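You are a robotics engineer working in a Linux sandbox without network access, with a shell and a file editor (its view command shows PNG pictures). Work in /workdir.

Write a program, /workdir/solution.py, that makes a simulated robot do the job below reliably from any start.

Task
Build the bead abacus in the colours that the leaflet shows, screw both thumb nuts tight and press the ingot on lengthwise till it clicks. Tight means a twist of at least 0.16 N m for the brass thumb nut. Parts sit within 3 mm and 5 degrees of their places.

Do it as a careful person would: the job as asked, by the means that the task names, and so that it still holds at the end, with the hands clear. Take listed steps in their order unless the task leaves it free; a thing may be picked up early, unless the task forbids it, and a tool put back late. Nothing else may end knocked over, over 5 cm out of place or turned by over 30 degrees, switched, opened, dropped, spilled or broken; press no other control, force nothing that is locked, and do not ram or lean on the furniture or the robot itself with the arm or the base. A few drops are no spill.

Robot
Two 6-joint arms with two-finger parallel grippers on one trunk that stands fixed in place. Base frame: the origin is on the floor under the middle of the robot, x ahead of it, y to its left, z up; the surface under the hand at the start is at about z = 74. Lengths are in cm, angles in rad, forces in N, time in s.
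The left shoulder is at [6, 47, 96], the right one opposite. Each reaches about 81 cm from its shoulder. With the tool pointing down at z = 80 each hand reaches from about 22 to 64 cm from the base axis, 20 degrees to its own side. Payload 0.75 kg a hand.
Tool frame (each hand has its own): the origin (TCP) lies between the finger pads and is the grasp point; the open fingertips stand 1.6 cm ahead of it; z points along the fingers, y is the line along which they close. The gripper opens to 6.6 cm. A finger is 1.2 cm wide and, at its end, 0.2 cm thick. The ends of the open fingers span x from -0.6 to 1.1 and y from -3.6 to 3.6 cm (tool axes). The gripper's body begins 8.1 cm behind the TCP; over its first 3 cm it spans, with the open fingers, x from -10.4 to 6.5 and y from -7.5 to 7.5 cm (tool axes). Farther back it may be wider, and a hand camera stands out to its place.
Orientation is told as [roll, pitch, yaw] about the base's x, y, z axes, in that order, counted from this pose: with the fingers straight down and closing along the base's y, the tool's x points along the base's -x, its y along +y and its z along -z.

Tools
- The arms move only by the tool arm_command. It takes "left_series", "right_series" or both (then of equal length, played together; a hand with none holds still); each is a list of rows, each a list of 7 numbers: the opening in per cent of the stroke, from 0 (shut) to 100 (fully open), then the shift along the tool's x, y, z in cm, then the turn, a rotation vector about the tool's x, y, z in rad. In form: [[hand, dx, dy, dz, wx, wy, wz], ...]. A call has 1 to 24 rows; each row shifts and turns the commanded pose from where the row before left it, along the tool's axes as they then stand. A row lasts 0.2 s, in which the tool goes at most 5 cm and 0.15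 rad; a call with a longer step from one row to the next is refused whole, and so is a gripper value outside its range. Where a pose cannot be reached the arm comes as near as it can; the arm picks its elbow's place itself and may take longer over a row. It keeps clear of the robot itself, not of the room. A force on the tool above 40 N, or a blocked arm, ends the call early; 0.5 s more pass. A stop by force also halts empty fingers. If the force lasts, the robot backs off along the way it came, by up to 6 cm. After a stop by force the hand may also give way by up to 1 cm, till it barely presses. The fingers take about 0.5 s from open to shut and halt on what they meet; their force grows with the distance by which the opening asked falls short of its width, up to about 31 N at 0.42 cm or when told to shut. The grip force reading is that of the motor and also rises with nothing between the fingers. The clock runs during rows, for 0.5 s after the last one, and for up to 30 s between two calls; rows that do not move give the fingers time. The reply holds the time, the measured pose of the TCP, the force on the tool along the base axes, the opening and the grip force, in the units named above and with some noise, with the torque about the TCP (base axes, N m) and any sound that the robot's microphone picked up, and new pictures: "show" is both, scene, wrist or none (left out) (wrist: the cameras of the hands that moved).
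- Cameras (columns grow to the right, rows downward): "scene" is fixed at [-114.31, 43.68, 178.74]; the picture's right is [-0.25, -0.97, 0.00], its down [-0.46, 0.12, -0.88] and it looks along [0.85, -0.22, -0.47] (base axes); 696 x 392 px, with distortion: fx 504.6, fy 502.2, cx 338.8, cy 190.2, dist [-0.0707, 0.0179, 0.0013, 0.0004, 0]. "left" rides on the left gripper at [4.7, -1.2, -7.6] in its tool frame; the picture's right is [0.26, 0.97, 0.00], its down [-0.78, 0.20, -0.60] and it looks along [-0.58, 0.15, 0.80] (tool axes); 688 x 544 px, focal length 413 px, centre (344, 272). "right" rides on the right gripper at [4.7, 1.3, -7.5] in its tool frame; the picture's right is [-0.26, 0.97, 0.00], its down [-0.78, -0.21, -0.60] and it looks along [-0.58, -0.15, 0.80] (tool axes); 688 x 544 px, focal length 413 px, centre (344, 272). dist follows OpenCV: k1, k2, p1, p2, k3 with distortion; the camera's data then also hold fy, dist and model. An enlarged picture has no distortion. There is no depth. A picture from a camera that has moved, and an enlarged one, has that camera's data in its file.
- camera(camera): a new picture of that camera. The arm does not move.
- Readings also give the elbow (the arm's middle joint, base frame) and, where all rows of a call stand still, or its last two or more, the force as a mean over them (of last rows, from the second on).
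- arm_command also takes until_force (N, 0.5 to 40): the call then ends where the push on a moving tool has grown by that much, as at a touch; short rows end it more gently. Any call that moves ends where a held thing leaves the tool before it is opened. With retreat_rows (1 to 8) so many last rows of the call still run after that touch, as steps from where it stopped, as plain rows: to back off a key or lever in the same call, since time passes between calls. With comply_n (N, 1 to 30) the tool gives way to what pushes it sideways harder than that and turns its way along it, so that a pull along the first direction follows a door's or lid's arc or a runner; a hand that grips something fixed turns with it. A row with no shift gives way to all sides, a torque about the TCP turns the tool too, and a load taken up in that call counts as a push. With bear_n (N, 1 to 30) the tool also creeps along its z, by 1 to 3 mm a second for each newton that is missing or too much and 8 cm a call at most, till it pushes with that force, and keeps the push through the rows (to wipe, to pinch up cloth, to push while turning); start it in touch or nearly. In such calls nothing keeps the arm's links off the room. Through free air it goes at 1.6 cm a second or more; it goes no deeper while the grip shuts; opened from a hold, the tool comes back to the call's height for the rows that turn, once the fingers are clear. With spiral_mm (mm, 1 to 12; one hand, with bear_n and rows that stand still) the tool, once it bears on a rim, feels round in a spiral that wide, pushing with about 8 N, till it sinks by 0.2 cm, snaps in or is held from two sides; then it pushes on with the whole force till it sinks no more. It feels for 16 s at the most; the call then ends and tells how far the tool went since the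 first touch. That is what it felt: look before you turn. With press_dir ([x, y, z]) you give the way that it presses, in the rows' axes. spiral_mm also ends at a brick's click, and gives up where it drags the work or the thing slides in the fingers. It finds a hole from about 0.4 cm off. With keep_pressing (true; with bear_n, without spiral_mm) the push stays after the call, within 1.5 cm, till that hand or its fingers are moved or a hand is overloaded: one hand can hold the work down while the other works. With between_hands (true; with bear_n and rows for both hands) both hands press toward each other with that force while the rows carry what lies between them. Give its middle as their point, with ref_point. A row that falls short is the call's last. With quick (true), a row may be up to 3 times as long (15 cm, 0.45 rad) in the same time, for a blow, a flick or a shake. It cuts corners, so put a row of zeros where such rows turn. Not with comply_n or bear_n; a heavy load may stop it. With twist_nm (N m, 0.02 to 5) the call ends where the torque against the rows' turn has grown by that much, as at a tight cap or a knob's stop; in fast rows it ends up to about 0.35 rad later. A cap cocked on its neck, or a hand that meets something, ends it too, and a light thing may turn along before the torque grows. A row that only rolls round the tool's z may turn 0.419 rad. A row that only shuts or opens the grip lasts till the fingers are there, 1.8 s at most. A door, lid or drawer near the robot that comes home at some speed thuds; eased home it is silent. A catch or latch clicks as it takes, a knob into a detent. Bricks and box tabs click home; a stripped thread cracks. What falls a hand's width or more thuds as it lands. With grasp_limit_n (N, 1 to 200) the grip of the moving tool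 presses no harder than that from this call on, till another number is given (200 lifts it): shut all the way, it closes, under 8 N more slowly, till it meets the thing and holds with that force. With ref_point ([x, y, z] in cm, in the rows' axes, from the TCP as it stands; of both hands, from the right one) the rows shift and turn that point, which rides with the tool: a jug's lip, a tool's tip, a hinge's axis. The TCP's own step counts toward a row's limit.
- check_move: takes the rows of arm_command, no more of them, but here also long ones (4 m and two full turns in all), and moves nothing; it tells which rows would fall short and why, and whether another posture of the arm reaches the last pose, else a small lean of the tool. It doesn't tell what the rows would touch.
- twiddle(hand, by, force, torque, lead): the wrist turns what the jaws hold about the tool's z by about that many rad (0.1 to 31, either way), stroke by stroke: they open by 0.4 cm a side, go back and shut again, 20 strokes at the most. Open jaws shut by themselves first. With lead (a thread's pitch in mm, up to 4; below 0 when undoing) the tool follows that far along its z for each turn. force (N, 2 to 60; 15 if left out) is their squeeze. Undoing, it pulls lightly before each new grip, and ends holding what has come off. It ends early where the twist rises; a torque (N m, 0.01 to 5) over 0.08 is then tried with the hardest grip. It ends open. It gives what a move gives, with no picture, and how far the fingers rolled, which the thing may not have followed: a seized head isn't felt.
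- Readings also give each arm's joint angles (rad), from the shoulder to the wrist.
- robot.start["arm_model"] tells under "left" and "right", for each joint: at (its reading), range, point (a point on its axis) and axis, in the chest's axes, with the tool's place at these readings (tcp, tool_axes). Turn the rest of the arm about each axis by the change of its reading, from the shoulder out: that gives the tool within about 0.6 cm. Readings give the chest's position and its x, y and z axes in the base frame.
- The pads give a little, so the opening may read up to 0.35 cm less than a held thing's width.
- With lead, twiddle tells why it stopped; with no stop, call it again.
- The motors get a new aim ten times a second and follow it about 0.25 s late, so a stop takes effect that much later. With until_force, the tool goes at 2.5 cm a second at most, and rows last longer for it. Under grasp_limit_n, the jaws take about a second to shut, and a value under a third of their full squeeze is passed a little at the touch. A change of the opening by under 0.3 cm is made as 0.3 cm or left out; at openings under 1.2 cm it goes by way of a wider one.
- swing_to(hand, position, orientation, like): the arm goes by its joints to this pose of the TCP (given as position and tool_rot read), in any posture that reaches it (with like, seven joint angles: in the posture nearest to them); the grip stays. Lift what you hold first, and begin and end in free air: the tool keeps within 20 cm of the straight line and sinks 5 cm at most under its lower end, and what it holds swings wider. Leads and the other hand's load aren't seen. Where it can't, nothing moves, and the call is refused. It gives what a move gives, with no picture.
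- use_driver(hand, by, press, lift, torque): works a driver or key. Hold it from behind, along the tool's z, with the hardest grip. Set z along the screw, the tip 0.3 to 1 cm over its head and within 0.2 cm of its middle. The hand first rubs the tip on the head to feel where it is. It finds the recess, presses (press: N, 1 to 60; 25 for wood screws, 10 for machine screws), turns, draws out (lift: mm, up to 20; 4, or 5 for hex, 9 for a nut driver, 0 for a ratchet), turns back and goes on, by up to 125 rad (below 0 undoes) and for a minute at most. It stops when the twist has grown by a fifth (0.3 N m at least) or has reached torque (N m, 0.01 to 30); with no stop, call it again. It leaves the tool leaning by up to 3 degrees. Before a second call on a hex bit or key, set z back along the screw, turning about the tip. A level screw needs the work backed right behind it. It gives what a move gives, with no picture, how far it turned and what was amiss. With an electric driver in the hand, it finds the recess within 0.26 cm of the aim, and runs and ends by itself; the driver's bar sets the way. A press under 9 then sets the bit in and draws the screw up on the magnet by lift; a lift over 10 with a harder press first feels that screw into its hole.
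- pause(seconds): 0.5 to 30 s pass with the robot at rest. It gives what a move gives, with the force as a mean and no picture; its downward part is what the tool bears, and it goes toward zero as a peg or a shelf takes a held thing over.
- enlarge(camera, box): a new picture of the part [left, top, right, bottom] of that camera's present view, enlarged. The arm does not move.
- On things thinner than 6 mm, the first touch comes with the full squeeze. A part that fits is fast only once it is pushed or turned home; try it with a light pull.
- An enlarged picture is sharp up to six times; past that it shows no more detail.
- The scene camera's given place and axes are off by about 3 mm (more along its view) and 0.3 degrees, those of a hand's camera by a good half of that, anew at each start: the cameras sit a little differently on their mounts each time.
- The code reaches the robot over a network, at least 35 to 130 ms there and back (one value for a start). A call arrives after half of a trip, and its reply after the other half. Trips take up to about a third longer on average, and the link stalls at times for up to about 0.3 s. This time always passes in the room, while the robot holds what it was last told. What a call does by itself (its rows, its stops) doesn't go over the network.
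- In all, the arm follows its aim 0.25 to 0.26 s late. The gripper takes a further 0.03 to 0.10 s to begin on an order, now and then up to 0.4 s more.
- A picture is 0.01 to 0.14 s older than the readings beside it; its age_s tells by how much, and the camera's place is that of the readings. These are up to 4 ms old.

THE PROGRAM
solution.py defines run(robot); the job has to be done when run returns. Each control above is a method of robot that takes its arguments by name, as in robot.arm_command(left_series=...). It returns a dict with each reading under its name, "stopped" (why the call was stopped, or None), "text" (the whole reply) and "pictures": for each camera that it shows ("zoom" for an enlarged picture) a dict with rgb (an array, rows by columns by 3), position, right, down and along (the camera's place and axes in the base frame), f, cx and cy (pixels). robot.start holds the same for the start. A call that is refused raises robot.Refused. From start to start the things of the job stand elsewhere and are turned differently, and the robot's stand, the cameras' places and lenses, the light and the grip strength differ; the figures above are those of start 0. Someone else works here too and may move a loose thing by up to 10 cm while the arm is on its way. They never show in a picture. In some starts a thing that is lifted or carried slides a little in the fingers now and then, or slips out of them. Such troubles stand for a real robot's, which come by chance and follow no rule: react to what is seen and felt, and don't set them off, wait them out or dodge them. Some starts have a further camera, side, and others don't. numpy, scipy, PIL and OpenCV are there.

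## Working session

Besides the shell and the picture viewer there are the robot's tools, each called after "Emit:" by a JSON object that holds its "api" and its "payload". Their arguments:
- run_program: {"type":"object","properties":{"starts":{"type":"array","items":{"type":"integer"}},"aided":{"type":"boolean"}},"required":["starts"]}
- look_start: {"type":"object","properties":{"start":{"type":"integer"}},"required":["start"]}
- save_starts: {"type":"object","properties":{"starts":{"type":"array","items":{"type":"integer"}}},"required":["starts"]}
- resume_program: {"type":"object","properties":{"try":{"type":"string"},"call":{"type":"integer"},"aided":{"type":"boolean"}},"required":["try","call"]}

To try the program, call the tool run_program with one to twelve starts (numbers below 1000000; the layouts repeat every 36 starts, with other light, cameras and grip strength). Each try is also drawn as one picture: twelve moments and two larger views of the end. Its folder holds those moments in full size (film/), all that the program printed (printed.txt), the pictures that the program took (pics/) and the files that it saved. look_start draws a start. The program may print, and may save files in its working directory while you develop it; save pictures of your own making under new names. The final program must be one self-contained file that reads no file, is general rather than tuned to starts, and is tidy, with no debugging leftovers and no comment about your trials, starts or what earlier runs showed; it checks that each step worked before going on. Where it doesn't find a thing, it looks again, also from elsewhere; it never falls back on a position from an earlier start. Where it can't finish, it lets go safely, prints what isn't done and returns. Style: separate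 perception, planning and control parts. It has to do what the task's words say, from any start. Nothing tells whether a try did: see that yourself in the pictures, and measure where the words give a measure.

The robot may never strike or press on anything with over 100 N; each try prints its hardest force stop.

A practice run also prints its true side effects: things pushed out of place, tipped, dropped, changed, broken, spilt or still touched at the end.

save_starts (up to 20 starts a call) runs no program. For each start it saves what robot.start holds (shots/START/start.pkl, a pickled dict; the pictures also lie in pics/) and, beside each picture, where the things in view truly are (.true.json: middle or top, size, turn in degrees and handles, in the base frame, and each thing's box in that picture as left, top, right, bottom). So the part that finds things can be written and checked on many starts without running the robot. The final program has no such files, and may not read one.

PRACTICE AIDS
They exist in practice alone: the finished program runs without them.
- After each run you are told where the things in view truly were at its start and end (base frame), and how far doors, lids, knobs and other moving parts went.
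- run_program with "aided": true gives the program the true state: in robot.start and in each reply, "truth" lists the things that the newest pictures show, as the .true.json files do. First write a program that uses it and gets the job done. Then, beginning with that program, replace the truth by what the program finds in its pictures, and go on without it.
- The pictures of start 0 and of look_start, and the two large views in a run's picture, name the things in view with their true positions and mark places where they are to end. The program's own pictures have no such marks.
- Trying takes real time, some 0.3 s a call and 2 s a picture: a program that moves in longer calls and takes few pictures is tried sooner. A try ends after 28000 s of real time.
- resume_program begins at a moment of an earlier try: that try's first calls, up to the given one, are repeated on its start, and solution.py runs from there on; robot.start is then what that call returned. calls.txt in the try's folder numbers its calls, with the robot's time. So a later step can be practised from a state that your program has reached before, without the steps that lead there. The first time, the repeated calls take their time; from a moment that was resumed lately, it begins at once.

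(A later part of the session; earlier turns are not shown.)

View /workdir/tmp/m1.png

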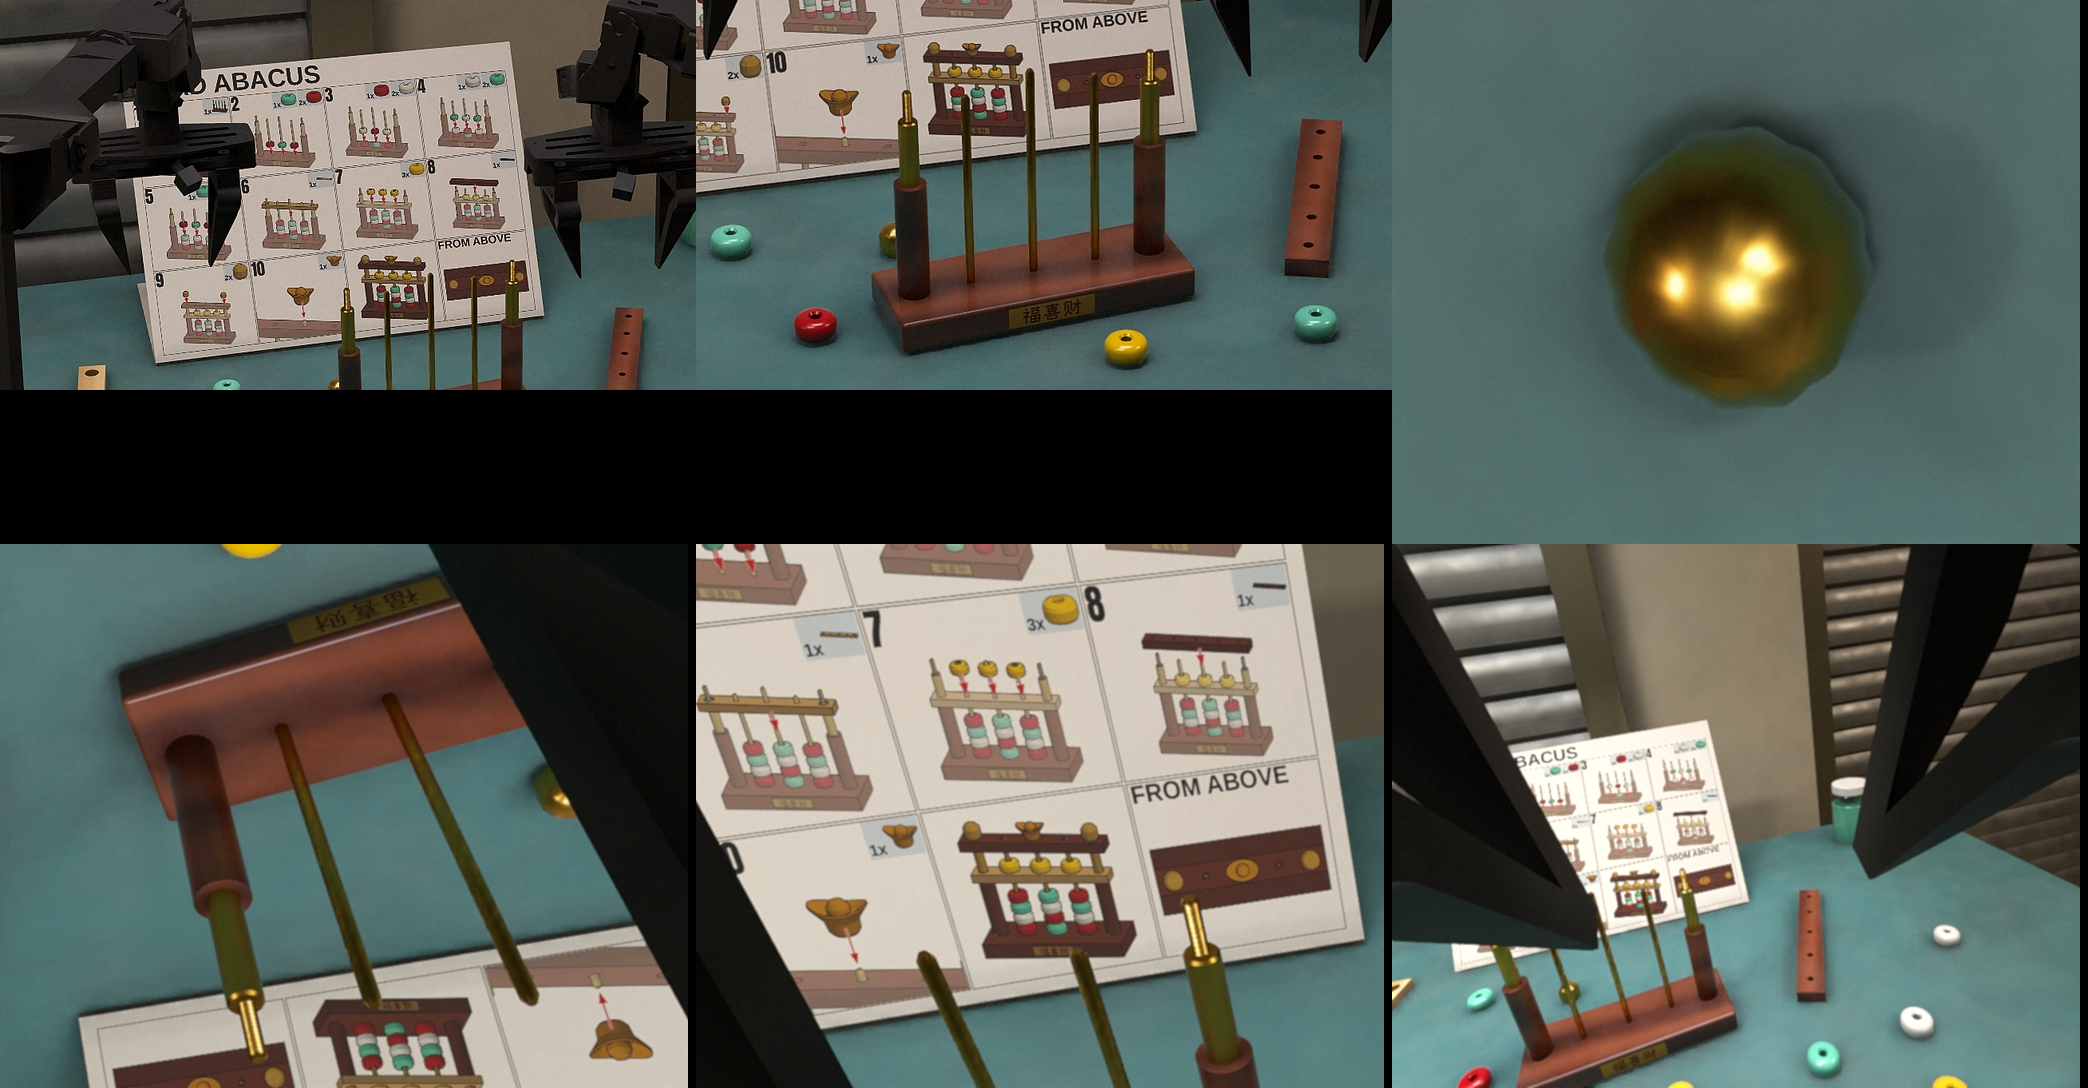

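```bash
cd /workdir; cat > tmp/lay.py <<'E'
import json,glob,pickle,numpy as np
def things(s):
    T={}
    for f in sorted(glob.glob(f'/workdir/shots/{s}/pics/*.true.json')):
        for t in json.load(open(f))['things']:
            T[(t['name'],tuple(t['centre']))]=t
    return list(T.values())
if __name__=='__main__':
  names=set()
  for s in range(36):
    T=things(s)
    st=pickle.load(open(f'shots/{s}/start.pkl','rb'))
    B=np.array([t['centre'] for t in T if 'bead' in t['name']])
    d=np.minimum(np.hypot(B[:,0]-6,B[:,1]-47),np.hypot(B[:,0]-6,B[:,1]+47))
    f=[t for t in T if 'foot' in t['name']]
    for t in T: names.add((t['name'],tuple(t['size']),tuple(t['foot_top_z'])))
    print(s,len(B),'x',B[:,0].min(),B[:,0].max(),'y',B[:,1].min(),B[:,1].max(),'maxreach %.1f'%d.max(),[(t['name'][-5:],t['centre'][:2],t['yaw']) for t in T if 'bead' not in t['name']],st['left_position'],st['right_position'],st['chest position'],np.round(st['pictures']['scene']['position']),st['pictures']['left']['f'])
  for n in sorted(names):print(n)
E
python3 tmp/lay.py
```

```text
0 14 x 30.9 66.4 y -23.7 43.2 maxreach 64.6 [(' foot', [54.7, 5.4], -84.0), (' beam', [64.7, 38.0], 174.0)] [41.7, 30.72, 103.3] [28.43, -4.68, 105.0] [0.0, 0.01, 96.0] [-114.   44.  179.] 413.4
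1 13 x 26.5 59.4 y -33.8 34.0 maxreach 64.2 [(' foot', [41.3, -5.4], -92.0), (' beam', [54.4, 31.8], 47.0), (' rail', [43.3, -30.6], 118.0)] [45.57, 34.54, 102.37] [28.11, -6.48, 104.22] [0.0, -0.0, 96.0] [-72.  95. 184.] 413.4
2 12 x 24.7 56.7 y -13.7 46.6 maxreach 66.0 [(' foot', [44.3, 8.6], -91.0), (' beam', [47.7, 32.7], -88.0), (' rail', [44.0, -25.1], 178.0), ('b nut', [37.0, 36.4], -134.0)] [34.11, 24.23, 107.55] [27.69, -8.21, 105.4] [-0.01, -0.01, 96.0] [-126.   76.  186.] 413.4
3 13 x 34.4 62.3 y -25.6 48.5 maxreach 66.8 [(' foot', [38.3, 5.0], 96.0), (' beam', [54.6, 42.7], -163.0), (' rail', [28.4, -10.2], -89.0)] [42.15, 23.11, 99.18] [33.85, -9.74, 96.86] [0.02, 0.0, 96.01] [-108.   45.  203.] 413.4
4 15 x 25.8 64.5 y -23.4 31.1 maxreach 66.0 [(' foot', [46.4, -4.2], -95.0)] [32.87, 12.98, 101.82] [32.53, -13.64, 101.89] [-0.0, 0.0, 96.01] [-14.   0. 149.] 413.4
5 15 x 25.8 59.9 y -25.2 38.9 maxreach 65.1 [(' foot', [52.5, -3.3], -176.0)] [36.57, 20.23, 100.68] [32.58, -13.68, 102.62] [-0.01, 0.01, 96.01] [-14.   1. 149.] 413.4
6 15 x 25.6 66.4 y -47.6 17.7 maxreach 69.3 [(' foot', [45.8, -7.8], -90.0)] [35.09, 3.43, 99.86] [39.18, -28.11, 99.82] [0.0, 0.0, 95.99] [-13.   1. 151.] 413.4
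7 15 x 26.6 64.6 y -34.3 31.0 maxreach 67.7 [(' foot', [53.0, -15.7], -85.0)] [34.71, 6.08, 96.78] [34.45, -23.69, 105.82] [0.01, 0.0, 96.0] [-14.  -1. 149.] 413.4
8 15 x 27.9 60.3 y -30.4 41.2 maxreach 68.0 [(' foot', [45.2, 3.5], -91.0)] [32.2, 14.77, 105.11] [31.55, -16.01, 109.01] [0.0, 0.01, 96.0] [-14.  -0. 149.] 413.4
9 15 x 25.1 64.6 y -40.7 36.1 maxreach 66.2 [(' foot', [52.5, -2.6], -21.0)] [33.6, 10.76, 101.97] [31.57, -15.82, 103.86] [-0.01, 0.02, 95.98] [-13.   0. 150.] 413.4
10 15 x 20.4 59.2 y -28.6 35.2 maxreach 66.6 [(' foot', [41.0, 2.0], -90.0)] [34.83, 23.13, 104.46] [34.04, -9.06, 96.75] [0.01, -0.01, 95.99] [-13.  -1. 150.] 413.4
11 14 x 22.7 56.1 y -21.7 47.0 maxreach 57.7 [(' foot', [43.9, 24.2], -83.0), (' beam', [50.6, 41.9], -25.0)] [33.78, 29.78, 104.87] [35.02, 0.8, 96.66] [-0.0, -0.01, 96.0] [-14.  -0. 149.] 413.4
12 15 x 25.1 66.5 y -22.3 30.5 maxreach 65.3 [(' foot', [52.0, -4.7], 2.0)] [32.27, 14.5, 99.57] [44.31, -28.26, 100.37] [-0.02, 0.01, 96.0] [-14.   0. 149.] 413.4
13 15 x 34.6 61.2 y -31.9 45.3 maxreach 69.8 [(' foot', [38.5, 11.2], -2.0)] [34.52, 23.56, 107.36] [34.56, -6.57, 102.85] [0.0, -0.0, 96.01] [-13.   2. 151.] 413.4
14 7 x 33.6 51.8 y -25.5 39.4 maxreach 64.7 [(' foot', [41.4, 6.4], -88.0), (' beam', [57.2, 30.3], -101.0), (' rail', [28.4, -30.2], 17.0), ('b nut', [49.9, -8.3], 148.0), ('aflet', [71.0, -4.5], -91.0)] [36.89, 26.45, 104.98] [33.94, -9.3, 96.71] [0.01, 0.01, 96.0] [-57.  53. 226.] 413.4
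15 15 x 20.6 62.8 y -23.3 53.8 maxreach 57.2 [(' foot', [41.0, 12.0], -90.0)] [42.11, 32.24, 103.95] [28.23, -5.9, 105.82] [-0.01, -0.0, 95.98] [-14.   0. 149.] 413.4
16 15 x 25.3 58.8 y -29.3 39.0 maxreach 69.4 [(' foot', [46.0, 2.0], -90.0)] [30.53, 18.0, 107.95] [34.27, -8.07, 103.04] [-0.0, 0.03, 96.02] [-14.   0. 149.] 413.4
17 15 x 25.5 54.9 y -26.9 32.4 maxreach 65.6 [(' foot', [46.0, 2.0], -90.0)] [37.37, 18.73, 99.84] [34.74, -5.84, 101.43] [-0.01, -0.0, 96.0] [-13.  -0. 150.] 413.4
18 14 x 25.0 66.5 y -44.1 28.3 maxreach 64.0 [(' foot', [40.2, -19.5], 50.0), (' beam', [53.9, 18.6], -2.0)] [35.18, 2.23, 99.34] [37.65, -34.96, 105.78] [-0.0, -0.01, 96.0] [-13.  -1. 150.] 413.4
19 15 x 21.5 58.2 y -42.4 27.1 maxreach 70.0 [(' foot', [43.0, -5.0], -83.0)] [34.46, 7.46, 99.42] [38.28, -29.64, 101.9] [0.01, -0.0, 95.99] [-15.  -2. 149.] 413.4
20 15 x 26.1 61.9 y -32.7 19.5 maxreach 68.7 [(' foot', [44.7, -8.4], -94.0)] [27.25, 9.79, 105.32] [31.16, -16.72, 107.84] [-0.0, 0.0, 96.01] [-14.  -2. 149.] 413.4
21 12 x 26.9 53.0 y -27.5 24.9 maxreach 64.1 [(' foot', [41.0, -3.0], -90.0), (' beam', [57.5, 32.0], -31.0), (' rail', [36.9, -45.4], 2.0), ('b nut', [29.6, -35.6], 73.0)] [32.23, 14.59, 101.86] [26.29, -12.06, 108.79] [0.02, 0.0, 96.01] [-104.   40.  174.] 413.4
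22 12 x 29.8 51.2 y -30.3 42.8 maxreach 59.8 [(' foot', [41.0, 1.9], -90.0), (' beam', [43.6, 29.1], -101.0), (' rail', [55.6, 15.3], -89.0), ('b nut', [33.9, 25.9], 46.0)] [31.7, 15.71, 103.69] [39.36, -13.51, 96.76] [0.02, 0.01, 95.99] [-105.   45.  182.] 413.4
23 8 x 30.7 57.1 y -27.3 30.4 maxreach 58.4 [(' foot', [46.0, -3.0], -90.0), (' beam', [45.6, 21.4], -87.0), (' rail', [60.5, -32.5], -8.0), ('b nut', [40.3, 14.6], -90.0), ('b nut', [55.3, -4.8], 177.0), ('ingot', [52.5, 11.9], 66.0), ('aflet', [69.1, -5.7], -86.0)] [37.08, 19.38, 101.1] [32.8, -13.16, 105.36] [-0.01, -0.01, 96.0] [-98. 230. 231.] 413.4
24 14 x 23.1 57.0 y -24.3 43.5 maxreach 62.7 [(' foot', [41.0, 2.0], -90.0), (' beam', [54.6, 30.3], 60.0)] [32.43, 14.08, 100.61] [27.34, -9.29, 107.19] [0.01, 0.0, 96.0] [-15.  -1. 148.] 413.4
25 15 x 26.1 51.0 y -43.1 26.9 maxreach 59.3 [(' foot', [51.2, -3.5], -163.0)] [34.97, 4.08, 96.73] [37.66, -33.97, 108.02] [0.0, 0.0, 96.01] [-14.  -2. 149.] 413.4
26 15 x 24.0 55.0 y -35.9 36.2 maxreach 65.1 [(' foot', [38.6, -10.6], 72.0)] [32.01, 15.18, 103.42] [33.96, -9.27, 99.5] [0.01, -0.01, 96.02] [-13.  -1. 151.] 413.4
27 15 x 30.1 67.2 y -40.9 29.6 maxreach 71.7 [(' foot', [52.2, -6.8], -90.0)] [28.32, 6.06, 105.71] [36.67, -20.04, 101.57] [0.0, -0.01, 95.98] [  9. 104. 193.] 413.4
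28 15 x 19.4 52.8 y -25.4 35.0 maxreach 55.1 [(' foot', [35.9, 0.9], -89.0)] [32.81, 13.11, 101.98] [36.47, -20.31, 99.72] [0.01, 0.0, 96.01] [-14.   1. 149.] 413.4
29 15 x 21.3 50.4 y -42.2 33.1 maxreach 55.9 [(' foot', [39.3, -12.4], 101.0)] [33.04, 12.47, 101.07] [31.51, -16.01, 108.58] [0.0, -0.03, 96.0] [-13.   1. 150.] 413.4
30 14 x 22.9 56.7 y -18.5 53.6 maxreach 63.5 [(' foot', [39.1, 16.2], -88.0), (' beam', [54.8, 47.3], 138.0)] [26.21, 35.77, 108.98] [28.62, 1.32, 96.61] [0.0, 0.0, 95.99] [-14.   3. 149.] 413.4
31 15 x 32.8 66.9 y -41.9 31.1 maxreach 69.1 [(' foot', [48.3, -13.4], -86.0)] [34.99, 4.92, 101.66] [36.57, -35.27, 106.96] [0.02, -0.0, 96.02] [-13.  -0. 150.] 413.4
32 7 x 30.3 55.7 y -28.7 29.0 maxreach 61.1 [(' foot', [38.9, -2.5], -92.0), (' beam', [43.7, 20.9], -91.0), (' rail', [48.0, -24.6], -89.0), ('b nut', [37.6, 14.0], -58.0), ('ingot', [58.2, 6.5], 103.0), ('aflet', [74.5, 2.0], -94.0)] [33.37, 11.72, 99.09] [41.15, -19.27, 96.82] [-0.01, 0.0, 96.0] [-48.  57. 202.] 413.4
33 15 x 25.6 66.3 y -23.0 24.5 maxreach 70.9 [(' foot', [48.0, -6.3], -90.0)] [32.16, 14.68, 102.97] [36.16, -20.91, 103.42] [-0.01, -0.01, 95.99] [-13.   1. 150.] 413.4
34 15 x 26.1 64.0 y -50.5 28.1 maxreach 68.7 [(' foot', [46.0, -8.0], -90.0)] [32.81, 13.25, 104.5] [26.84, -10.7, 106.61] [-0.0, 0.01, 96.0] [-14.  -2. 150.] 413.4
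35 8 x 30.2 50.7 y -45.7 30.8 maxreach 61.7 [(' foot', [36.6, -14.6], 177.0), (' beam', [37.3, 8.1], -161.0), (' rail', [49.3, -39.0], -117.0), ('ingot', [54.9, -21.1], 170.0), ('aflet', [71.7, -12.8], -98.0)] [33.82, 10.25, 100.68] [40.62, -26.93, 99.93] [0.01, 0.0, 95.99] [-39. 132. 216.] 413.4
('abacus bead', (2.9, 2.9, 1.6), (74.0, 75.6))
('abacus beam', (19.6, 2.7, 1.2), (74.0, 75.2))
('abacus foot', (20.5, 7.5, 17.4), (74.0, 91.4))
('abacus top rail', (20.5, 3.0, 1.4), (74.0, 75.4))
('brass thumb nut', (2.4, 2.4, 2.2), (74.0, 76.2))
('leaflet', (42.0, 19.3, 26.5), (74.0, 100.5))
('lucky ingot', (4.0, 2.7, 2.4), (74.0, 76.4))
```

View /workdir/tmp/m2.png

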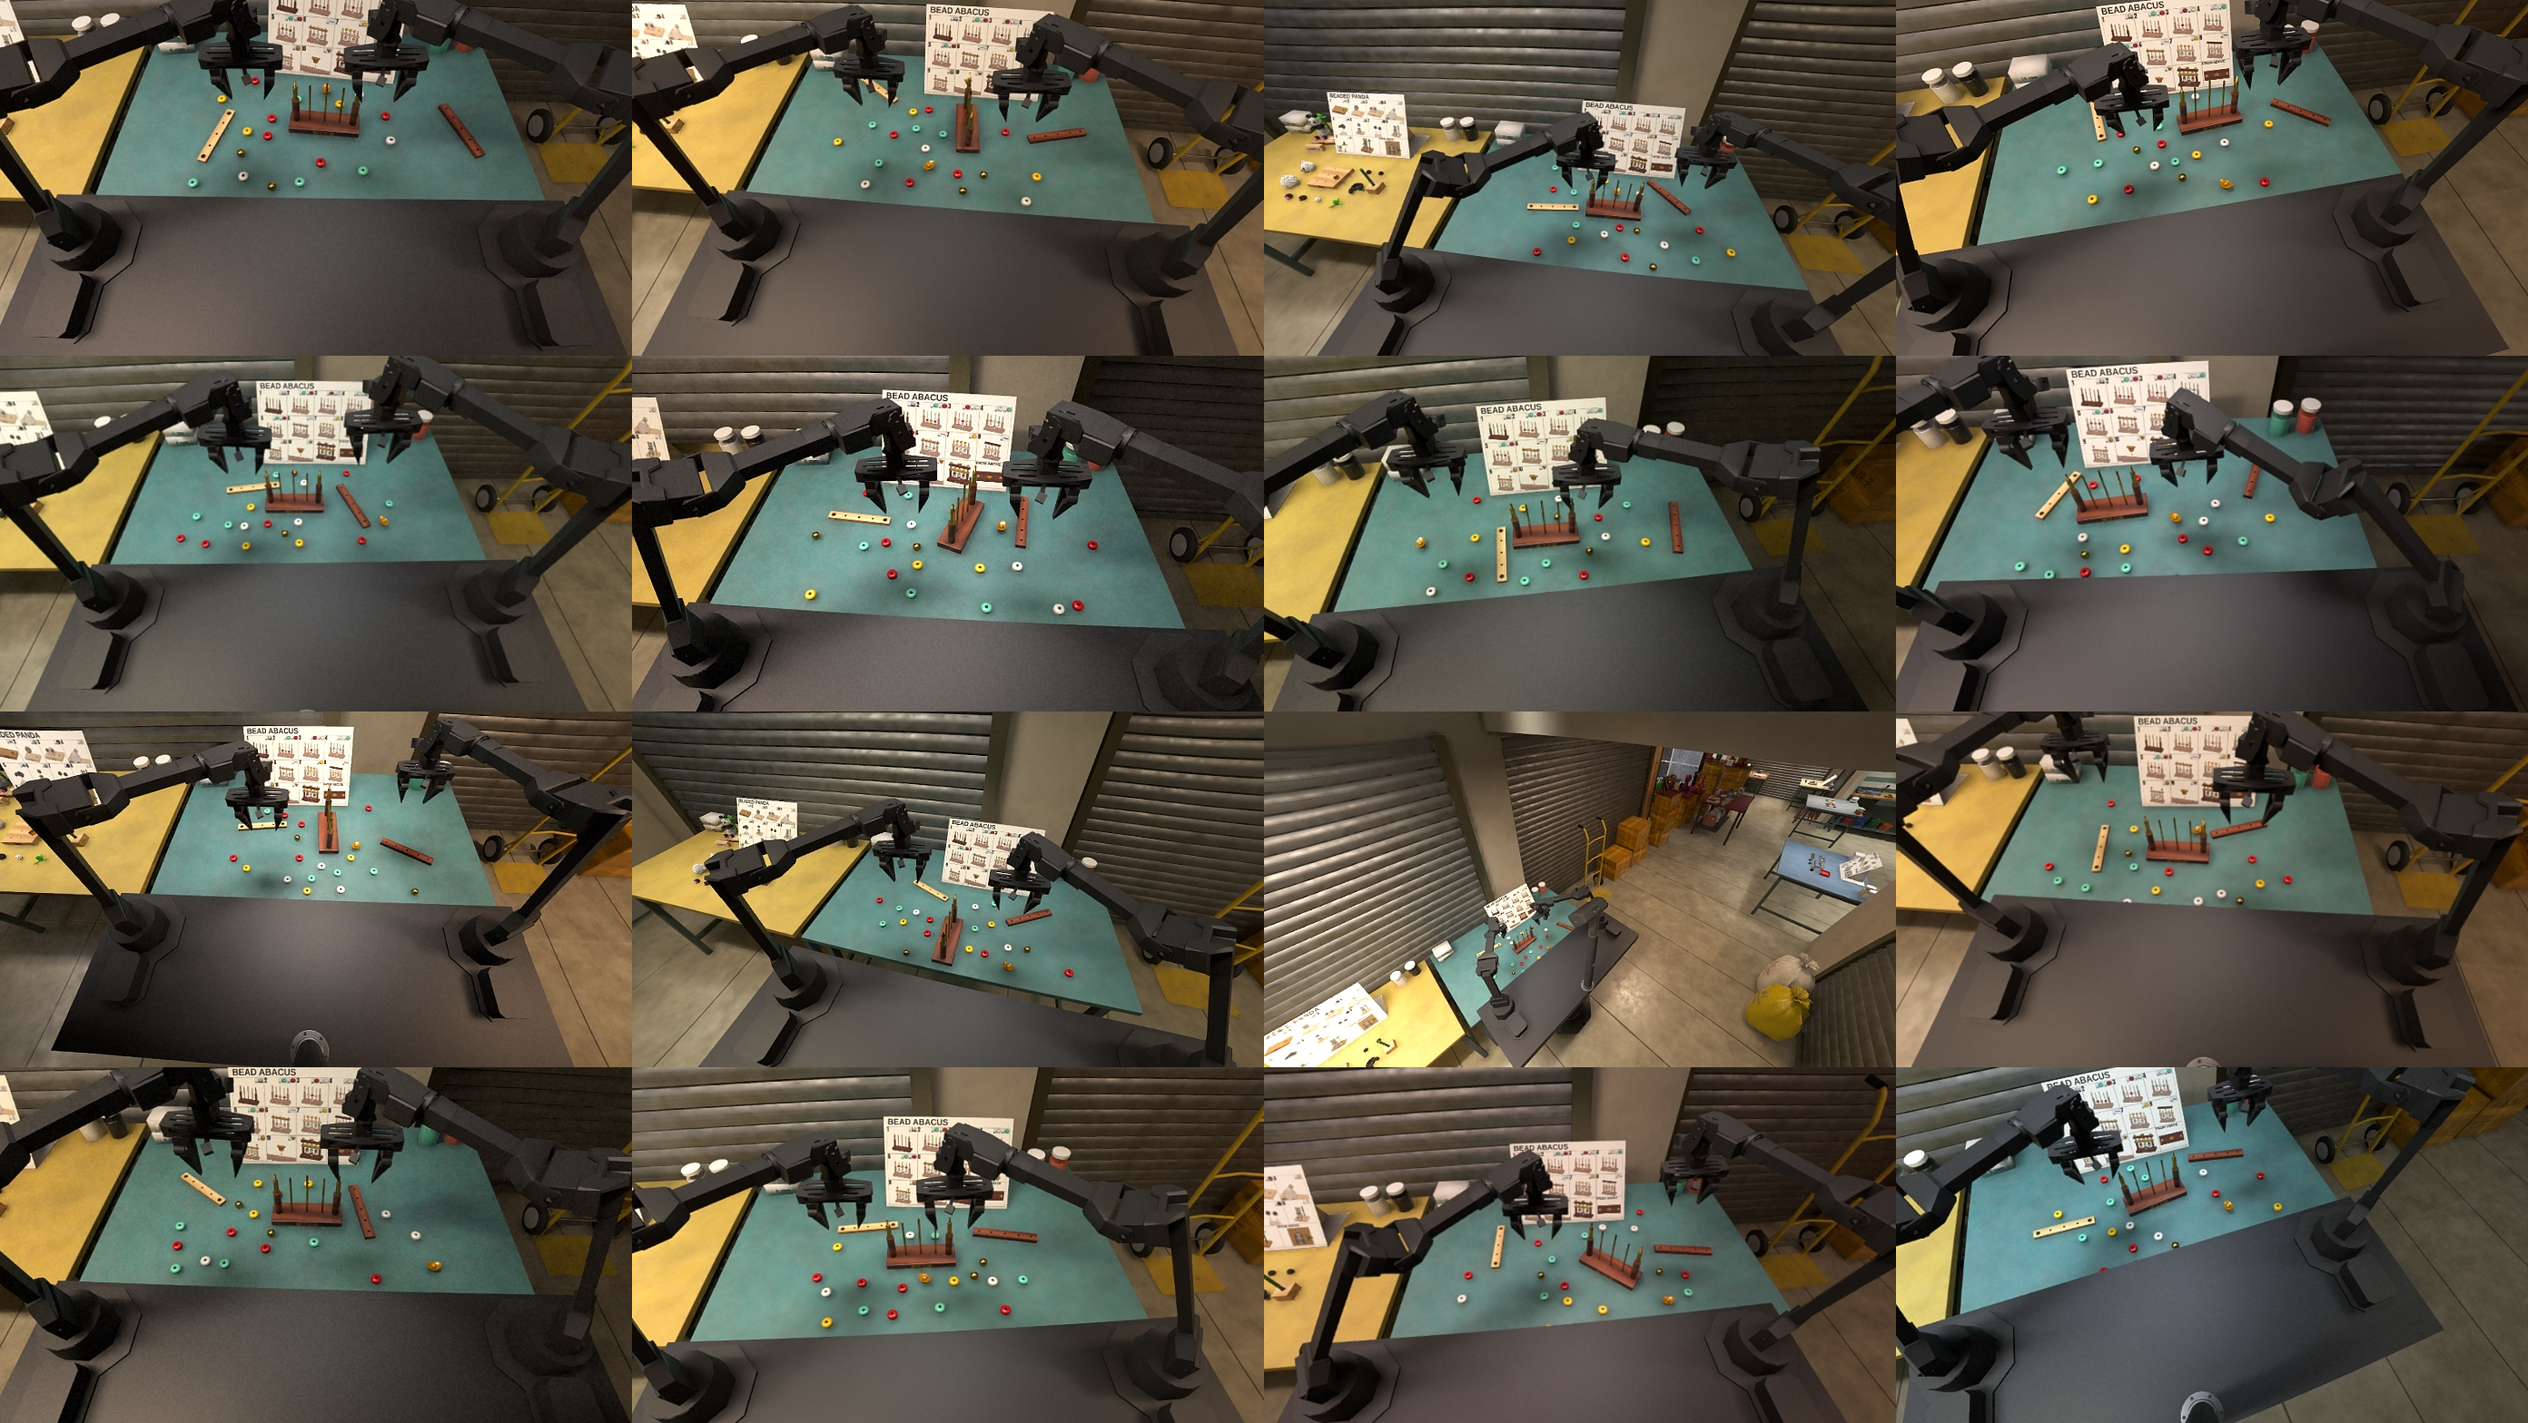

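```bash
cd /workdir; cat > solution.py <<'E'
import numpy as np, pickle, time, os
def run(robot):
    log=[]
    print(os.getcwd(), os.path.exists('/workdir/tmp/lay.py'), os.cpu_count())
    def call(name,**k):
        t=time.time()
        try: r=getattr(robot,name)(**k)
        except robot.Refused as e:
            print('refused',name,e); return None
        log.append((name,k,{a:b for a,b in r.items() if a!='pictures'}))
        if 'left_position' in r:
            print(name,'%.2f'%(time.time()-t),r['time_s'],r['left_position'],r['left_tool_rot'],r['left_joint angles'],r['left_wrist_force'],r['stopped'])
        else: print(r['text'])
        return r
    def mv(d,n=1,**k): return call('arm_command',left_series=[[100]+list(np.array(d,float)/n)]*n,**k)
    mv([0,0,0,0,0,0]);mv([0,0,0,0,0,0])
    call('swing_to',hand='left',position=[38,10,100],orientation=[0,0,0])
    print(log[-1][2]['text'])
    mv([0,0,0,0,0,0]);call('pause',seconds=2)
    for ax in range(3):
        print('axis',ax)
        for s in [1]*8+[-1]*16+[1]*8:
            d=[0]*6; d[ax]=0.15*s; mv(d)
    for ax in range(3,6):
        print('axis',ax)
        for s in [1]*5+[-1]*10+[1]*5:
            d=[0]*6; d[ax]=0.01*s; mv(d)
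    r=call('check_move',left_series=[[100,-40,0,0,0,0,0]])
    print(r)
    pickle.dump(log,open('log.pkl','wb'))
E
```

```text
(no output)
```

Emit:
{"api": "run_program", "payload": {"starts": [0], "aided": true}}

```text
start 0: the program ran to its end; ended at 129 s after 162 calls; force stops 0; side effects: none; picture: runs/005_start0/film.png
truly, at the start (base frame, cm): abacus foot middle [54.7, 5.4, 82.7], turned -84.0 degrees; abacus bead middle [38.4, 35.6, 74.8], turned 176.0 degrees; abacus bead middle [66.4, 24.1, 74.8], turned 33.0 degrees; abacus bead middle [54.0, 20.3, 74.8], turned 172.0 degrees; abacus bead middle [46.6, -21.2, 74.8], turned 9.0 degrees; abacus bead middle [30.9, 5.1, 74.8], turned -126.0 degrees; abacus bead middle [36.1, 14.1, 74.8], turned -91.0 degrees; abacus bead middle [49.4, 43.2, 74.8], turned -76.0 degrees; abacus bead middle [53.3, 31.7, 74.8], turned 44.0 degrees; abacus bead middle [33.1, -4.4, 74.8], turned -127.0 degrees; abacus bead middle [45.8, -11.6, 74.8], turned -10.0 degrees; abacus bead middle [31.4, -23.7, 74.8], turned 20.0 degrees; abacus bead middle [46.1, 1.3, 74.8], turned -72.0 degrees; abacus bead middle [39.7, -19.6, 74.8], turned 80.0 degrees; abacus bead middle [44.3, 30.9, 74.8], turned 25.0 degrees; abacus beam middle [64.7, 38.0, 74.6], turned 174.0 degrees
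truly, at the end (base frame, cm): abacus foot middle [54.7, 5.4, 82.7], turned -84.0 degrees; abacus bead middle [38.4, 35.6, 74.8], turned 176.0 degrees; abacus bead middle [66.4, 24.1, 74.8], turned 33.0 degrees; abacus bead middle [54.0, 20.3, 74.8], turned 172.0 degrees; abacus bead middle [46.6, -21.2, 74.8], turned 9.0 degrees; abacus bead middle [30.9, 5.1, 74.8], turned -126.0 degrees; abacus bead middle [36.1, 14.1, 74.8], turned -91.0 degrees; abacus bead middle [49.4, 43.2, 74.8], turned -76.0 degrees; abacus bead middle [53.3, 31.7, 74.8], turned 44.0 degrees; abacus bead middle [33.1, -4.4, 74.8], turned -127.0 degrees; abacus bead middle [45.8, -11.6, 74.8], turned -10.0 degrees; abacus bead middle [31.4, -23.7, 74.8], turned 20.0 degrees; abacus bead middle [46.1, 1.3, 74.8], turned -72.0 degrees; abacus bead middle [39.7, -19.6, 74.8], turned 80.0 degrees; abacus bead middle [44.3, 30.9, 74.8], turned 25.0 degrees; abacus beam middle [64.7, 38.0, 74.6], turned 174.0 degrees
he last pose from here)
{'stopped': None, 'text': 'left hand would fall short: row 1 (row 1: the arm is stretched; short by 30.3 cm and 0.0 rad; no clear posture reaches the last pose from here)', 'left hand would fall short': 'row 1 (row 1: the arm is stretched; short by 30.3 cm and 0.0 rad; no clear posture reaches the last pose from here)', 'truth': [{'name': 'abacus foot', 'centre': [54.7, 5.4, 82.7], 'size': [20.5, 7.5, 17.4], 'yaw': -84.0, 'tilt': 0, 'foot_top_z': [74.0, 91.4]}, {'name': 'abacus bead', 'centre': [38.4, 35.6, 74.8], 'size': [2.9, 2.9, 1.6], 'yaw': 176.0, 'tilt': 0, 'foot_top_z': [74.0, 75.6]}, {'name': 'abacus bead', 'centre': [66.4, 24.1, 74.8], 'size': [2.9, 2.9, 1.6], 'yaw': 33.0, 'tilt': 0, 'foot_top_z': [74.0, 75.6]}, {'name': 'abacus bead', 'centre': [54.0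, 20.3, 74.8], 'size': [2.9, 2.9, 1.6], 'yaw': 172.0, 'tilt': 0, 'foot_top_z': [74.0, 75.6]}, {'name': 'abacus bead', 'centre': [46.6, -21.2, 74.8], 'size': [2.9, 2.9, 1.6], 'yaw': 9.0, 'tilt': 0, 'foot_top_z': [74.0, 75.6]}, {'name': 'abacus bead', 'centre': [30.9, 5.1, 74.8], 'size': [2.9, 2.9, 1.6], 'yaw': -126.0, 'tilt': 0, 'foot_top_z': [74.0, 75.6]}, {'name': 'abacus bead', 'centre': [36.1, 14.1, 74.8], 'size': [2.9, 2.9, 1.6], 'yaw': -91.0, 'tilt': 0, 'foot_top_z': [74.0, 75.6]}, {'name': 'abacus bead', 'centre': [49.4, 43.2, 74.8], 'size': [2.9, 2.9, 1.6], 'yaw': -76.0, 'tilt': 0, 'foot_top_z': [74.0, 75.6]}, {'name': 'abacus bead', 'centre': [53.3, 31.7, 74.8], 'size': [2.9, 2.9, 1.6], 'yaw': 44.0, 'tilt': 0, 'foot_top_z': [74.0, 75.6]}, {'name': 'abacus bead', 'centre': [33.1, -4.4, 74.8], 'size': [2.9, 2.9, 1.6], 'yaw': -127.0, 'tilt': 0, 'foot_top_z': [74.0, 75.6]}, {'name': 'abacus bead', 'centre': [45.8, -11.6, 74.8], 'size': [2.9, 2.9, 1.6], 'yaw': -10.0, 'tilt': 0, 'foot_top_z': [74.0, 75.6]}, {'name': 'abacus bead', 'centre': [31.4, -23.7, 74.8], 'size': [2.9, 2.9, 1.6], 'yaw': 20.0, 'tilt': 0, 'foot_top_z': [74.0, 75.6]}, {'name': 'abacus bead', 'centre': [46.1, 1.3, 74.8], 'size': [2.9, 2.9, 1.6], 'yaw': -72.0, 'tilt': 0, 'foot_top_z': [74.0, 75.6]}, {'name': 'abacus bead', 'centre': [39.7, -19.6, 74.8], 'size': [2.9, 2.9, 1.6], 'yaw': 80.0, 'tilt': 0, 'foot_top_z': [74.0, 75.6]}, {'name': 'abacus bead', 'centre': [44.3, 30.9, 74.8], 'size': [2.9, 2.9, 1.6], 'yaw': 25.0, 'tilt': 0, 'foot_top_z': [74.0, 75.6]}, {'name': 'abacus beam', 'centre': [64.7, 38.0, 74.6], 'size': [19.6, 2.7, 1.2], 'yaw': 174.0, 'tilt': 0, 'foot_top_z': [74.0, 75.2]}], 'pictures': {}}
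```

```bash
cd /workdir; cut -c1-170 runs/005_start0/printed.txt | sed 's/arm_command //' | head -140 | awk 'NR<62 || (NR>92 && NR%2==0)'
```

```text
/workdir/runs/005_start0 True 2
0.88 0.8 [41.63, 30.78, 103.3] [0.01, 0.023, -0.002] [0.428, 0.127, 0.0, 1.501, 0.0, 1.539, 0.424] [-2.8, 0.5, -1.6] None
0.81 1.6 [41.63, 30.78, 103.3] [0.01, 0.023, -0.002] [0.428, 0.127, 0.0, 1.501, 0.0, 1.539, 0.424] [-1.5, 1.7, -0.9] None
swing_to 1.18 2.8 [37.65, 10.15, 99.08] [0.021, 0.019, -0.012] [0.86, 0.482, 0.0, 1.115, 0.002, 1.574, 0.848] [-4.8, 5.5, -2.2] None
time_s: 2.8
left_position: [37.65, 10.15, 99.08]
left_tool_rot: [0.021, 0.019, -0.012]
left_wrist_force: [-4.8, 5.5, -2.2]
left_moment: [-0.05, -0.03, -0.04]
left_gripper_width: 6.59
left_grasp_force: 0.0
left_joint angles: [0.86, 0.482, 0.0, 1.115, 0.002, 1.574, 0.848]
left_elbow: [18.49, 32.5, 119.8]
right_position: [28.46, -4.69, 104.99]
right_tool_rot: [-0.021, 0.009, 0.007]
right_wrist_force: [1.7, 2.1, 2.2]
right_moment: [-0.08, 0.09, 0.03]
right_gripper_width: 6.59
right_grasp_force: 0.1
right_joint angles: [1.084, 0.464, 0.0, 0.948, -0.002, 1.752, 1.075]
right_elbow: [14.79, -30.39, 120.22]
chest position: [0.0, 0.01, 96.0]
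chest axes: [[1.0, 0.0, 0.0], [0.0, 1.0, 0.0], [0.0, 0.0, 1.0]]
0.77 3.6 [37.68, 10.12, 99.12] [0.021, 0.019, -0.01] [0.86, 0.482, 0.0, 1.112, 0.002, 1.576, 0.848] [-4.9, 6.1, -2.1] None
pause 2.18 6.2 [37.7, 10.11, 99.15] [0.019, 0.019, -0.01] [0.86, 0.483, 0.0, 1.11, 0.002, 1.576, 0.85] [-4.8, 5.0, -1.4] None
axis 0
1.53 6.9 [37.72, 10.09, 99.16] [0.019, 0.018, -0.007] [0.86, 0.483, 0.0, 1.11, 0.002, 1.574, 0.852] [-0.7, 0.5, 0.2] None
0.98 7.7 [37.74, 10.07, 99.15] [0.017, 0.017, -0.007] [0.86, 0.483, 0.0, 1.11, 0.002, 1.573, 0.853] [1.7, -0.6, 1.7] None
0.92 8.5 [37.71, 10.11, 99.02] [0.021, 0.019, -0.003] [0.86, 0.483, 0.0, 1.114, 0.002, 1.573, 0.855] [2.9, -3.1, 1.4] None
1.02 9.3 [37.67, 10.13, 98.71] [0.023, 0.021, -0.001] [0.86, 0.483, 0.0, 1.124, 0.002, 1.564, 0.859] [5.2, -3.7, 1.5] None
0.90 10.1 [37.53, 10.18, 98.31] [0.026, 0.022, -0.002] [0.862, 0.483, 0.0, 1.138, 0.002, 1.557, 0.86] [6.4, -6.2, 1.6] None
0.93 10.9 [37.34, 10.14, 98.36] [0.026, 0.022, -0.002] [0.866, 0.48, 0.0, 1.143, 0.002, 1.555, 0.864] [6.0, -6.2, 2.1] None
0.90 11.7 [37.18, 10.23, 98.36] [0.026, 0.024, 0.0] [0.867, 0.475, 0.0, 1.152, 0.002, 1.552, 0.866] [5.4, -6.7, 1.5] None
1.75 12.4 [36.98, 10.18, 98.33] [0.028, 0.024, 0.0] [0.871, 0.471, 0.0, 1.157, 0.002, 1.55, 0.869] [5.8, -5.6, 1.4] None
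0.86 13.2 [36.97, 10.18, 98.33] [0.028, 0.024, 0.0] [0.871, 0.471, 0.0, 1.159, 0.002, 1.55, 0.869] [3.3, -3.9, 0.8] None
0.86 14.0 [36.94, 10.22, 98.35] [0.03, 0.026, 0.0] [0.871, 0.469, 0.0, 1.159, 0.002, 1.552, 0.869] [-2.0, 2.7, -3.0] None
0.92 14.9 [37.03, 10.14, 98.61] [0.026, 0.023, 0.0] [0.871, 0.469, 0.0, 1.15, 0.002, 1.555, 0.869] [-2.6, 3.7, -1.3] None
0.82 15.6 [37.05, 10.09, 98.64] [0.025, 0.021, 0.0] [0.871, 0.469, 0.0, 1.148, 0.002, 1.555, 0.869] [-2.9, 4.6, -3.1] None
0.88 16.4 [37.11, 10.05, 98.82] [0.021, 0.019, -0.002] [0.871, 0.469, 0.0, 1.143, 0.002, 1.557, 0.867] [-5.3, 4.9, -2.6] None
0.84 17.2 [37.29, 10.07, 99.06] [0.017, 0.016, -0.002] [0.867, 0.469, 0.0, 1.134, 0.002, 1.56, 0.864] [-5.3, 6.1, -2.7] None
1.87 17.9 [37.35, 10.05, 99.12] [0.017, 0.016, -0.004] [0.867, 0.471, 0.0, 1.129, 0.002, 1.564, 0.864] [-5.3, 6.0, -2.7] None
0.89 18.7 [37.53, 9.99, 99.09] [0.016, 0.016, -0.002] [0.866, 0.478, 0.0, 1.121, 0.002, 1.566, 0.862] [-6.0, 4.8, -2.1] None
1.00 19.5 [37.69, 10.0, 99.12] [0.016, 0.016, -0.004] [0.862, 0.482, 0.0, 1.114, 0.002, 1.569, 0.859] [-5.8, 5.8, -1.9] None
0.87 20.3 [37.87, 10.01, 98.99] [0.017, 0.016, -0.004] [0.859, 0.487, 0.0, 1.11, 0.002, 1.569, 0.855] [-6.0, 5.4, -1.9] None
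0.86 21.1 [38.01, 10.03, 99.0] [0.017, 0.016, -0.004] [0.857, 0.49, 0.0, 1.103, 0.002, 1.571, 0.853] [-6.7, 5.4, -1.6] None
0.86 21.8 [38.18, 10.04, 98.99] [0.017, 0.016, -0.004] [0.853, 0.496, 0.0, 1.096, 0.002, 1.574, 0.85] [-5.4, 5.4, -2.2] None
0.91 22.6 [38.4, 10.02, 99.01] [0.017, 0.016, -0.002] [0.852, 0.501, 0.0, 1.086, 0.002, 1.578, 0.848] [-5.7, 6.3, -2.9] None
1.66 23.4 [38.54, 10.02, 99.07] [0.017, 0.016, -0.002] [0.848, 0.506, 0.0, 1.077, 0.002, 1.583, 0.845] [-5.6, 5.5, -2.3] None
0.88 24.2 [38.63, 10.03, 99.04] [0.017, 0.016, -0.002] [0.846, 0.506, 0.0, 1.075, 0.002, 1.583, 0.845] [-5.7, 6.1, -3.0] None
0.92 24.9 [38.76, 9.95, 99.11] [0.016, 0.016, -0.002] [0.846, 0.513, 0.0, 1.061, 0.002, 1.59, 0.843] [-6.2, 5.8, -2.5] None
1.01 25.7 [38.82, 9.97, 99.12] [0.016, 0.014, -0.002] [0.845, 0.513, 0.0, 1.061, 0.002, 1.588, 0.843] [-0.5, 0.7, 0.7] None
1.01 26.5 [38.82, 9.98, 98.99] [0.016, 0.016, -0.002] [0.845, 0.513, 0.0, 1.066, 0.002, 1.585, 0.843] [3.4, -3.2, 2.5] None
0.95 27.2 [38.78, 10.01, 98.83] [0.017, 0.018, -0.002] [0.845, 0.513, 0.0, 1.07, 0.002, 1.583, 0.843] [3.7, -4.0, 1.9] None
0.91 28.0 [38.74, 10.07, 98.66] [0.021, 0.019, -0.001] [0.845, 0.513, 0.0, 1.077, 0.002, 1.581, 0.843] [4.9, -4.1, 1.4] None
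1.87 28.8 [38.66, 10.15, 98.45] [0.024, 0.023, 0.0] [0.845, 0.513, 0.0, 1.084, 0.002, 1.578, 0.843] [6.3, -5.3, 1.5] None
0.97 29.6 [38.6, 10.1, 98.44] [0.024, 0.023, 0.0] [0.846, 0.513, 0.0, 1.086, 0.002, 1.578, 0.845] [6.3, -6.2, 1.5] None
0.97 30.4 [38.37, 10.13, 98.27] [0.028, 0.024, -0.002] [0.85, 0.51, 0.0, 1.098, 0.002, 1.573, 0.848] [6.8, -6.5, 1.4] None
1.18 31.3 [38.24, 10.1, 98.3] [0.028, 0.024, -0.002] [0.852, 0.506, 0.0, 1.101, 0.002, 1.573, 0.85] [6.2, -6.5, 1.0] None
axis 1
0.89 32.1 [38.2, 10.16, 98.22] [0.026, 0.025, -0.002] [0.852, 0.503, 0.0, 1.108, 0.002, 1.567, 0.85] [6.7, -7.2, 1.1] None
0.99 32.9 [38.1, 10.23, 98.3] [0.026, 0.025, -0.002] [0.852, 0.499, 0.0, 1.114, 0.002, 1.566, 0.85] [5.9, -6.7, 0.7] None
0.86 58.1 [37.82, 9.85, 98.04] [0.026, 0.024, -0.002] [0.862, 0.503, 0.0, 1.115, 0.002, 1.56, 0.859] [6.1, -7.0, 1.5] None
0.83 59.6 [37.8, 9.92, 97.67] [0.028, 0.024, -0.002] [0.862, 0.503, 0.0, 1.129, 0.002, 1.548, 0.859] [5.3, -7.1, 1.3] None
0.84 61.2 [37.83, 9.87, 97.52] [0.026, 0.022, -0.002] [0.862, 0.501, 0.0, 1.134, 0.002, 1.541, 0.859] [5.2, -6.3, 1.2] None
0.94 62.7 [37.84, 9.88, 97.35] [0.023, 0.021, -0.002] [0.862, 0.501, 0.0, 1.141, 0.002, 1.531, 0.859] [4.1, -5.3, 0.3] None
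0.91 64.3 [37.81, 9.94, 97.35] [0.026, 0.023, -0.002] [0.86, 0.501, 0.0, 1.141, 0.002, 1.534, 0.859] [1.6, -1.8, -1.0] None
0.88 65.9 [37.69, 10.08, 97.38] [0.033, 0.03, -0.002] [0.86, 0.501, 0.0, 1.141, 0.002, 1.545, 0.857] [1.0, -0.3, -1.8] None
1.61 67.4 [37.69, 10.1, 97.65] [0.033, 0.03, -0.002] [0.86, 0.499, 0.0, 1.133, 0.002, 1.553, 0.857] [-0.9, 0.5, -3.1] None
1.02 69.0 [37.73, 10.07, 98.06] [0.032, 0.028, -0.002] [0.86, 0.499, 0.0, 1.121, 0.002, 1.564, 0.857] [-0.6, 0.2, -2.7] None
1.10 70.6 [37.75, 10.05, 98.48] [0.032, 0.028, -0.002] [0.86, 0.499, 0.0, 1.108, 0.002, 1.578, 0.857] [0.0, 0.9, -2.3] None
0.84 72.2 [37.75, 10.07, 98.73] [0.032, 0.028, -0.002] [0.86, 0.497, 0.0, 1.1, 0.002, 1.587, 0.857] [-0.6, 2.0, -2.9] None
1.07 73.7 [37.76, 10.07, 98.98] [0.032, 0.028, -0.002] [0.86, 0.497, 0.0, 1.093, 0.002, 1.593, 0.857] [-1.7, 0.3, -3.0] None
0.86 75.2 [37.75, 10.06, 99.35] [0.031, 0.028, -0.002] [0.86, 0.497, 0.0, 1.08, 0.002, 1.606, 0.857] [-1.1, 0.9, -2.6] None
0.85 76.8 [37.86, 9.98, 99.42] [0.025, 0.023, -0.002] [0.86, 0.497, 0.0, 1.08, 0.002, 1.599, 0.857] [2.2, -2.8, 1.1] None
1.60 78.3 [37.9, 9.89, 99.27] [0.021, 0.019, -0.002] [0.86, 0.496, 0.0, 1.084, 0.002, 1.588, 0.857] [3.7, -5.0, 2.1] None
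0.89 79.9 [37.91, 9.94, 98.95] [0.023, 0.021, -0.002] [0.86, 0.496, 0.0, 1.096, 0.002, 1.58, 0.857] [3.3, -5.9, 1.4] None
0.86 81.5 [37.93, 9.9, 98.72] [0.021, 0.019, -0.002] [0.86, 0.496, 0.0, 1.103, 0.002, 1.571, 0.857] [3.8, -4.9, 0.7] None
0.94 82.2 [37.86, 9.82, 98.41] [0.016, 0.021, -0.002] [0.86, 0.496, 0.0, 1.114, 0.005, 1.559, 0.855] [4.6, -6.6, 1.0] None
1.84 83.8 [37.85, 9.87, 98.27] [0.002, 0.023, 0.0] [0.855, 0.487, 0.0, 1.134, 0.017, 1.538, 0.853] [5.7, -6.5, 0.9] None
0.73 85.3 [37.79, 9.85, 98.26] [-0.023, 0.021, -0.003] [0.85, 0.469, 0.0, 1.161, 0.031, 1.508, 0.845] [5.0, -6.4, 0.1] None
0.70 86.9 [37.82, 10.21, 98.78] [-0.007, 0.023, -0.001] [0.848, 0.468, 0.0, 1.147, 0.023, 1.538, 0.845] [-4.4, 4.4, -1.7] None
0.82 88.4 [38.01, 10.35, 99.04] [0.008, 0.019, -0.002] [0.85, 0.476, 0.0, 1.126, 0.009, 1.56, 0.846] [-5.3, 6.2, -2.5] None
0.93 90.2 [37.98, 10.37, 99.14] [0.026, 0.019, 0.0] [0.853, 0.487, 0.0, 1.105, -0.002, 1.583, 0.852] [-3.5, 3.7, -1.5] None
0.71 91.7 [37.92, 10.47, 99.14] [0.044, 0.019, 0.0] [0.859, 0.492, 0.0, 1.098, -0.012, 1.597, 0.857] [-5.0, 7.0, -2.4] None
0.85 93.4 [37.97, 10.41, 99.06] [0.068, 0.021, 0.001] [0.864, 0.511, 0.0, 1.068, -0.028, 1.627, 0.862] [-5.2, 6.8, -1.8] None
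```

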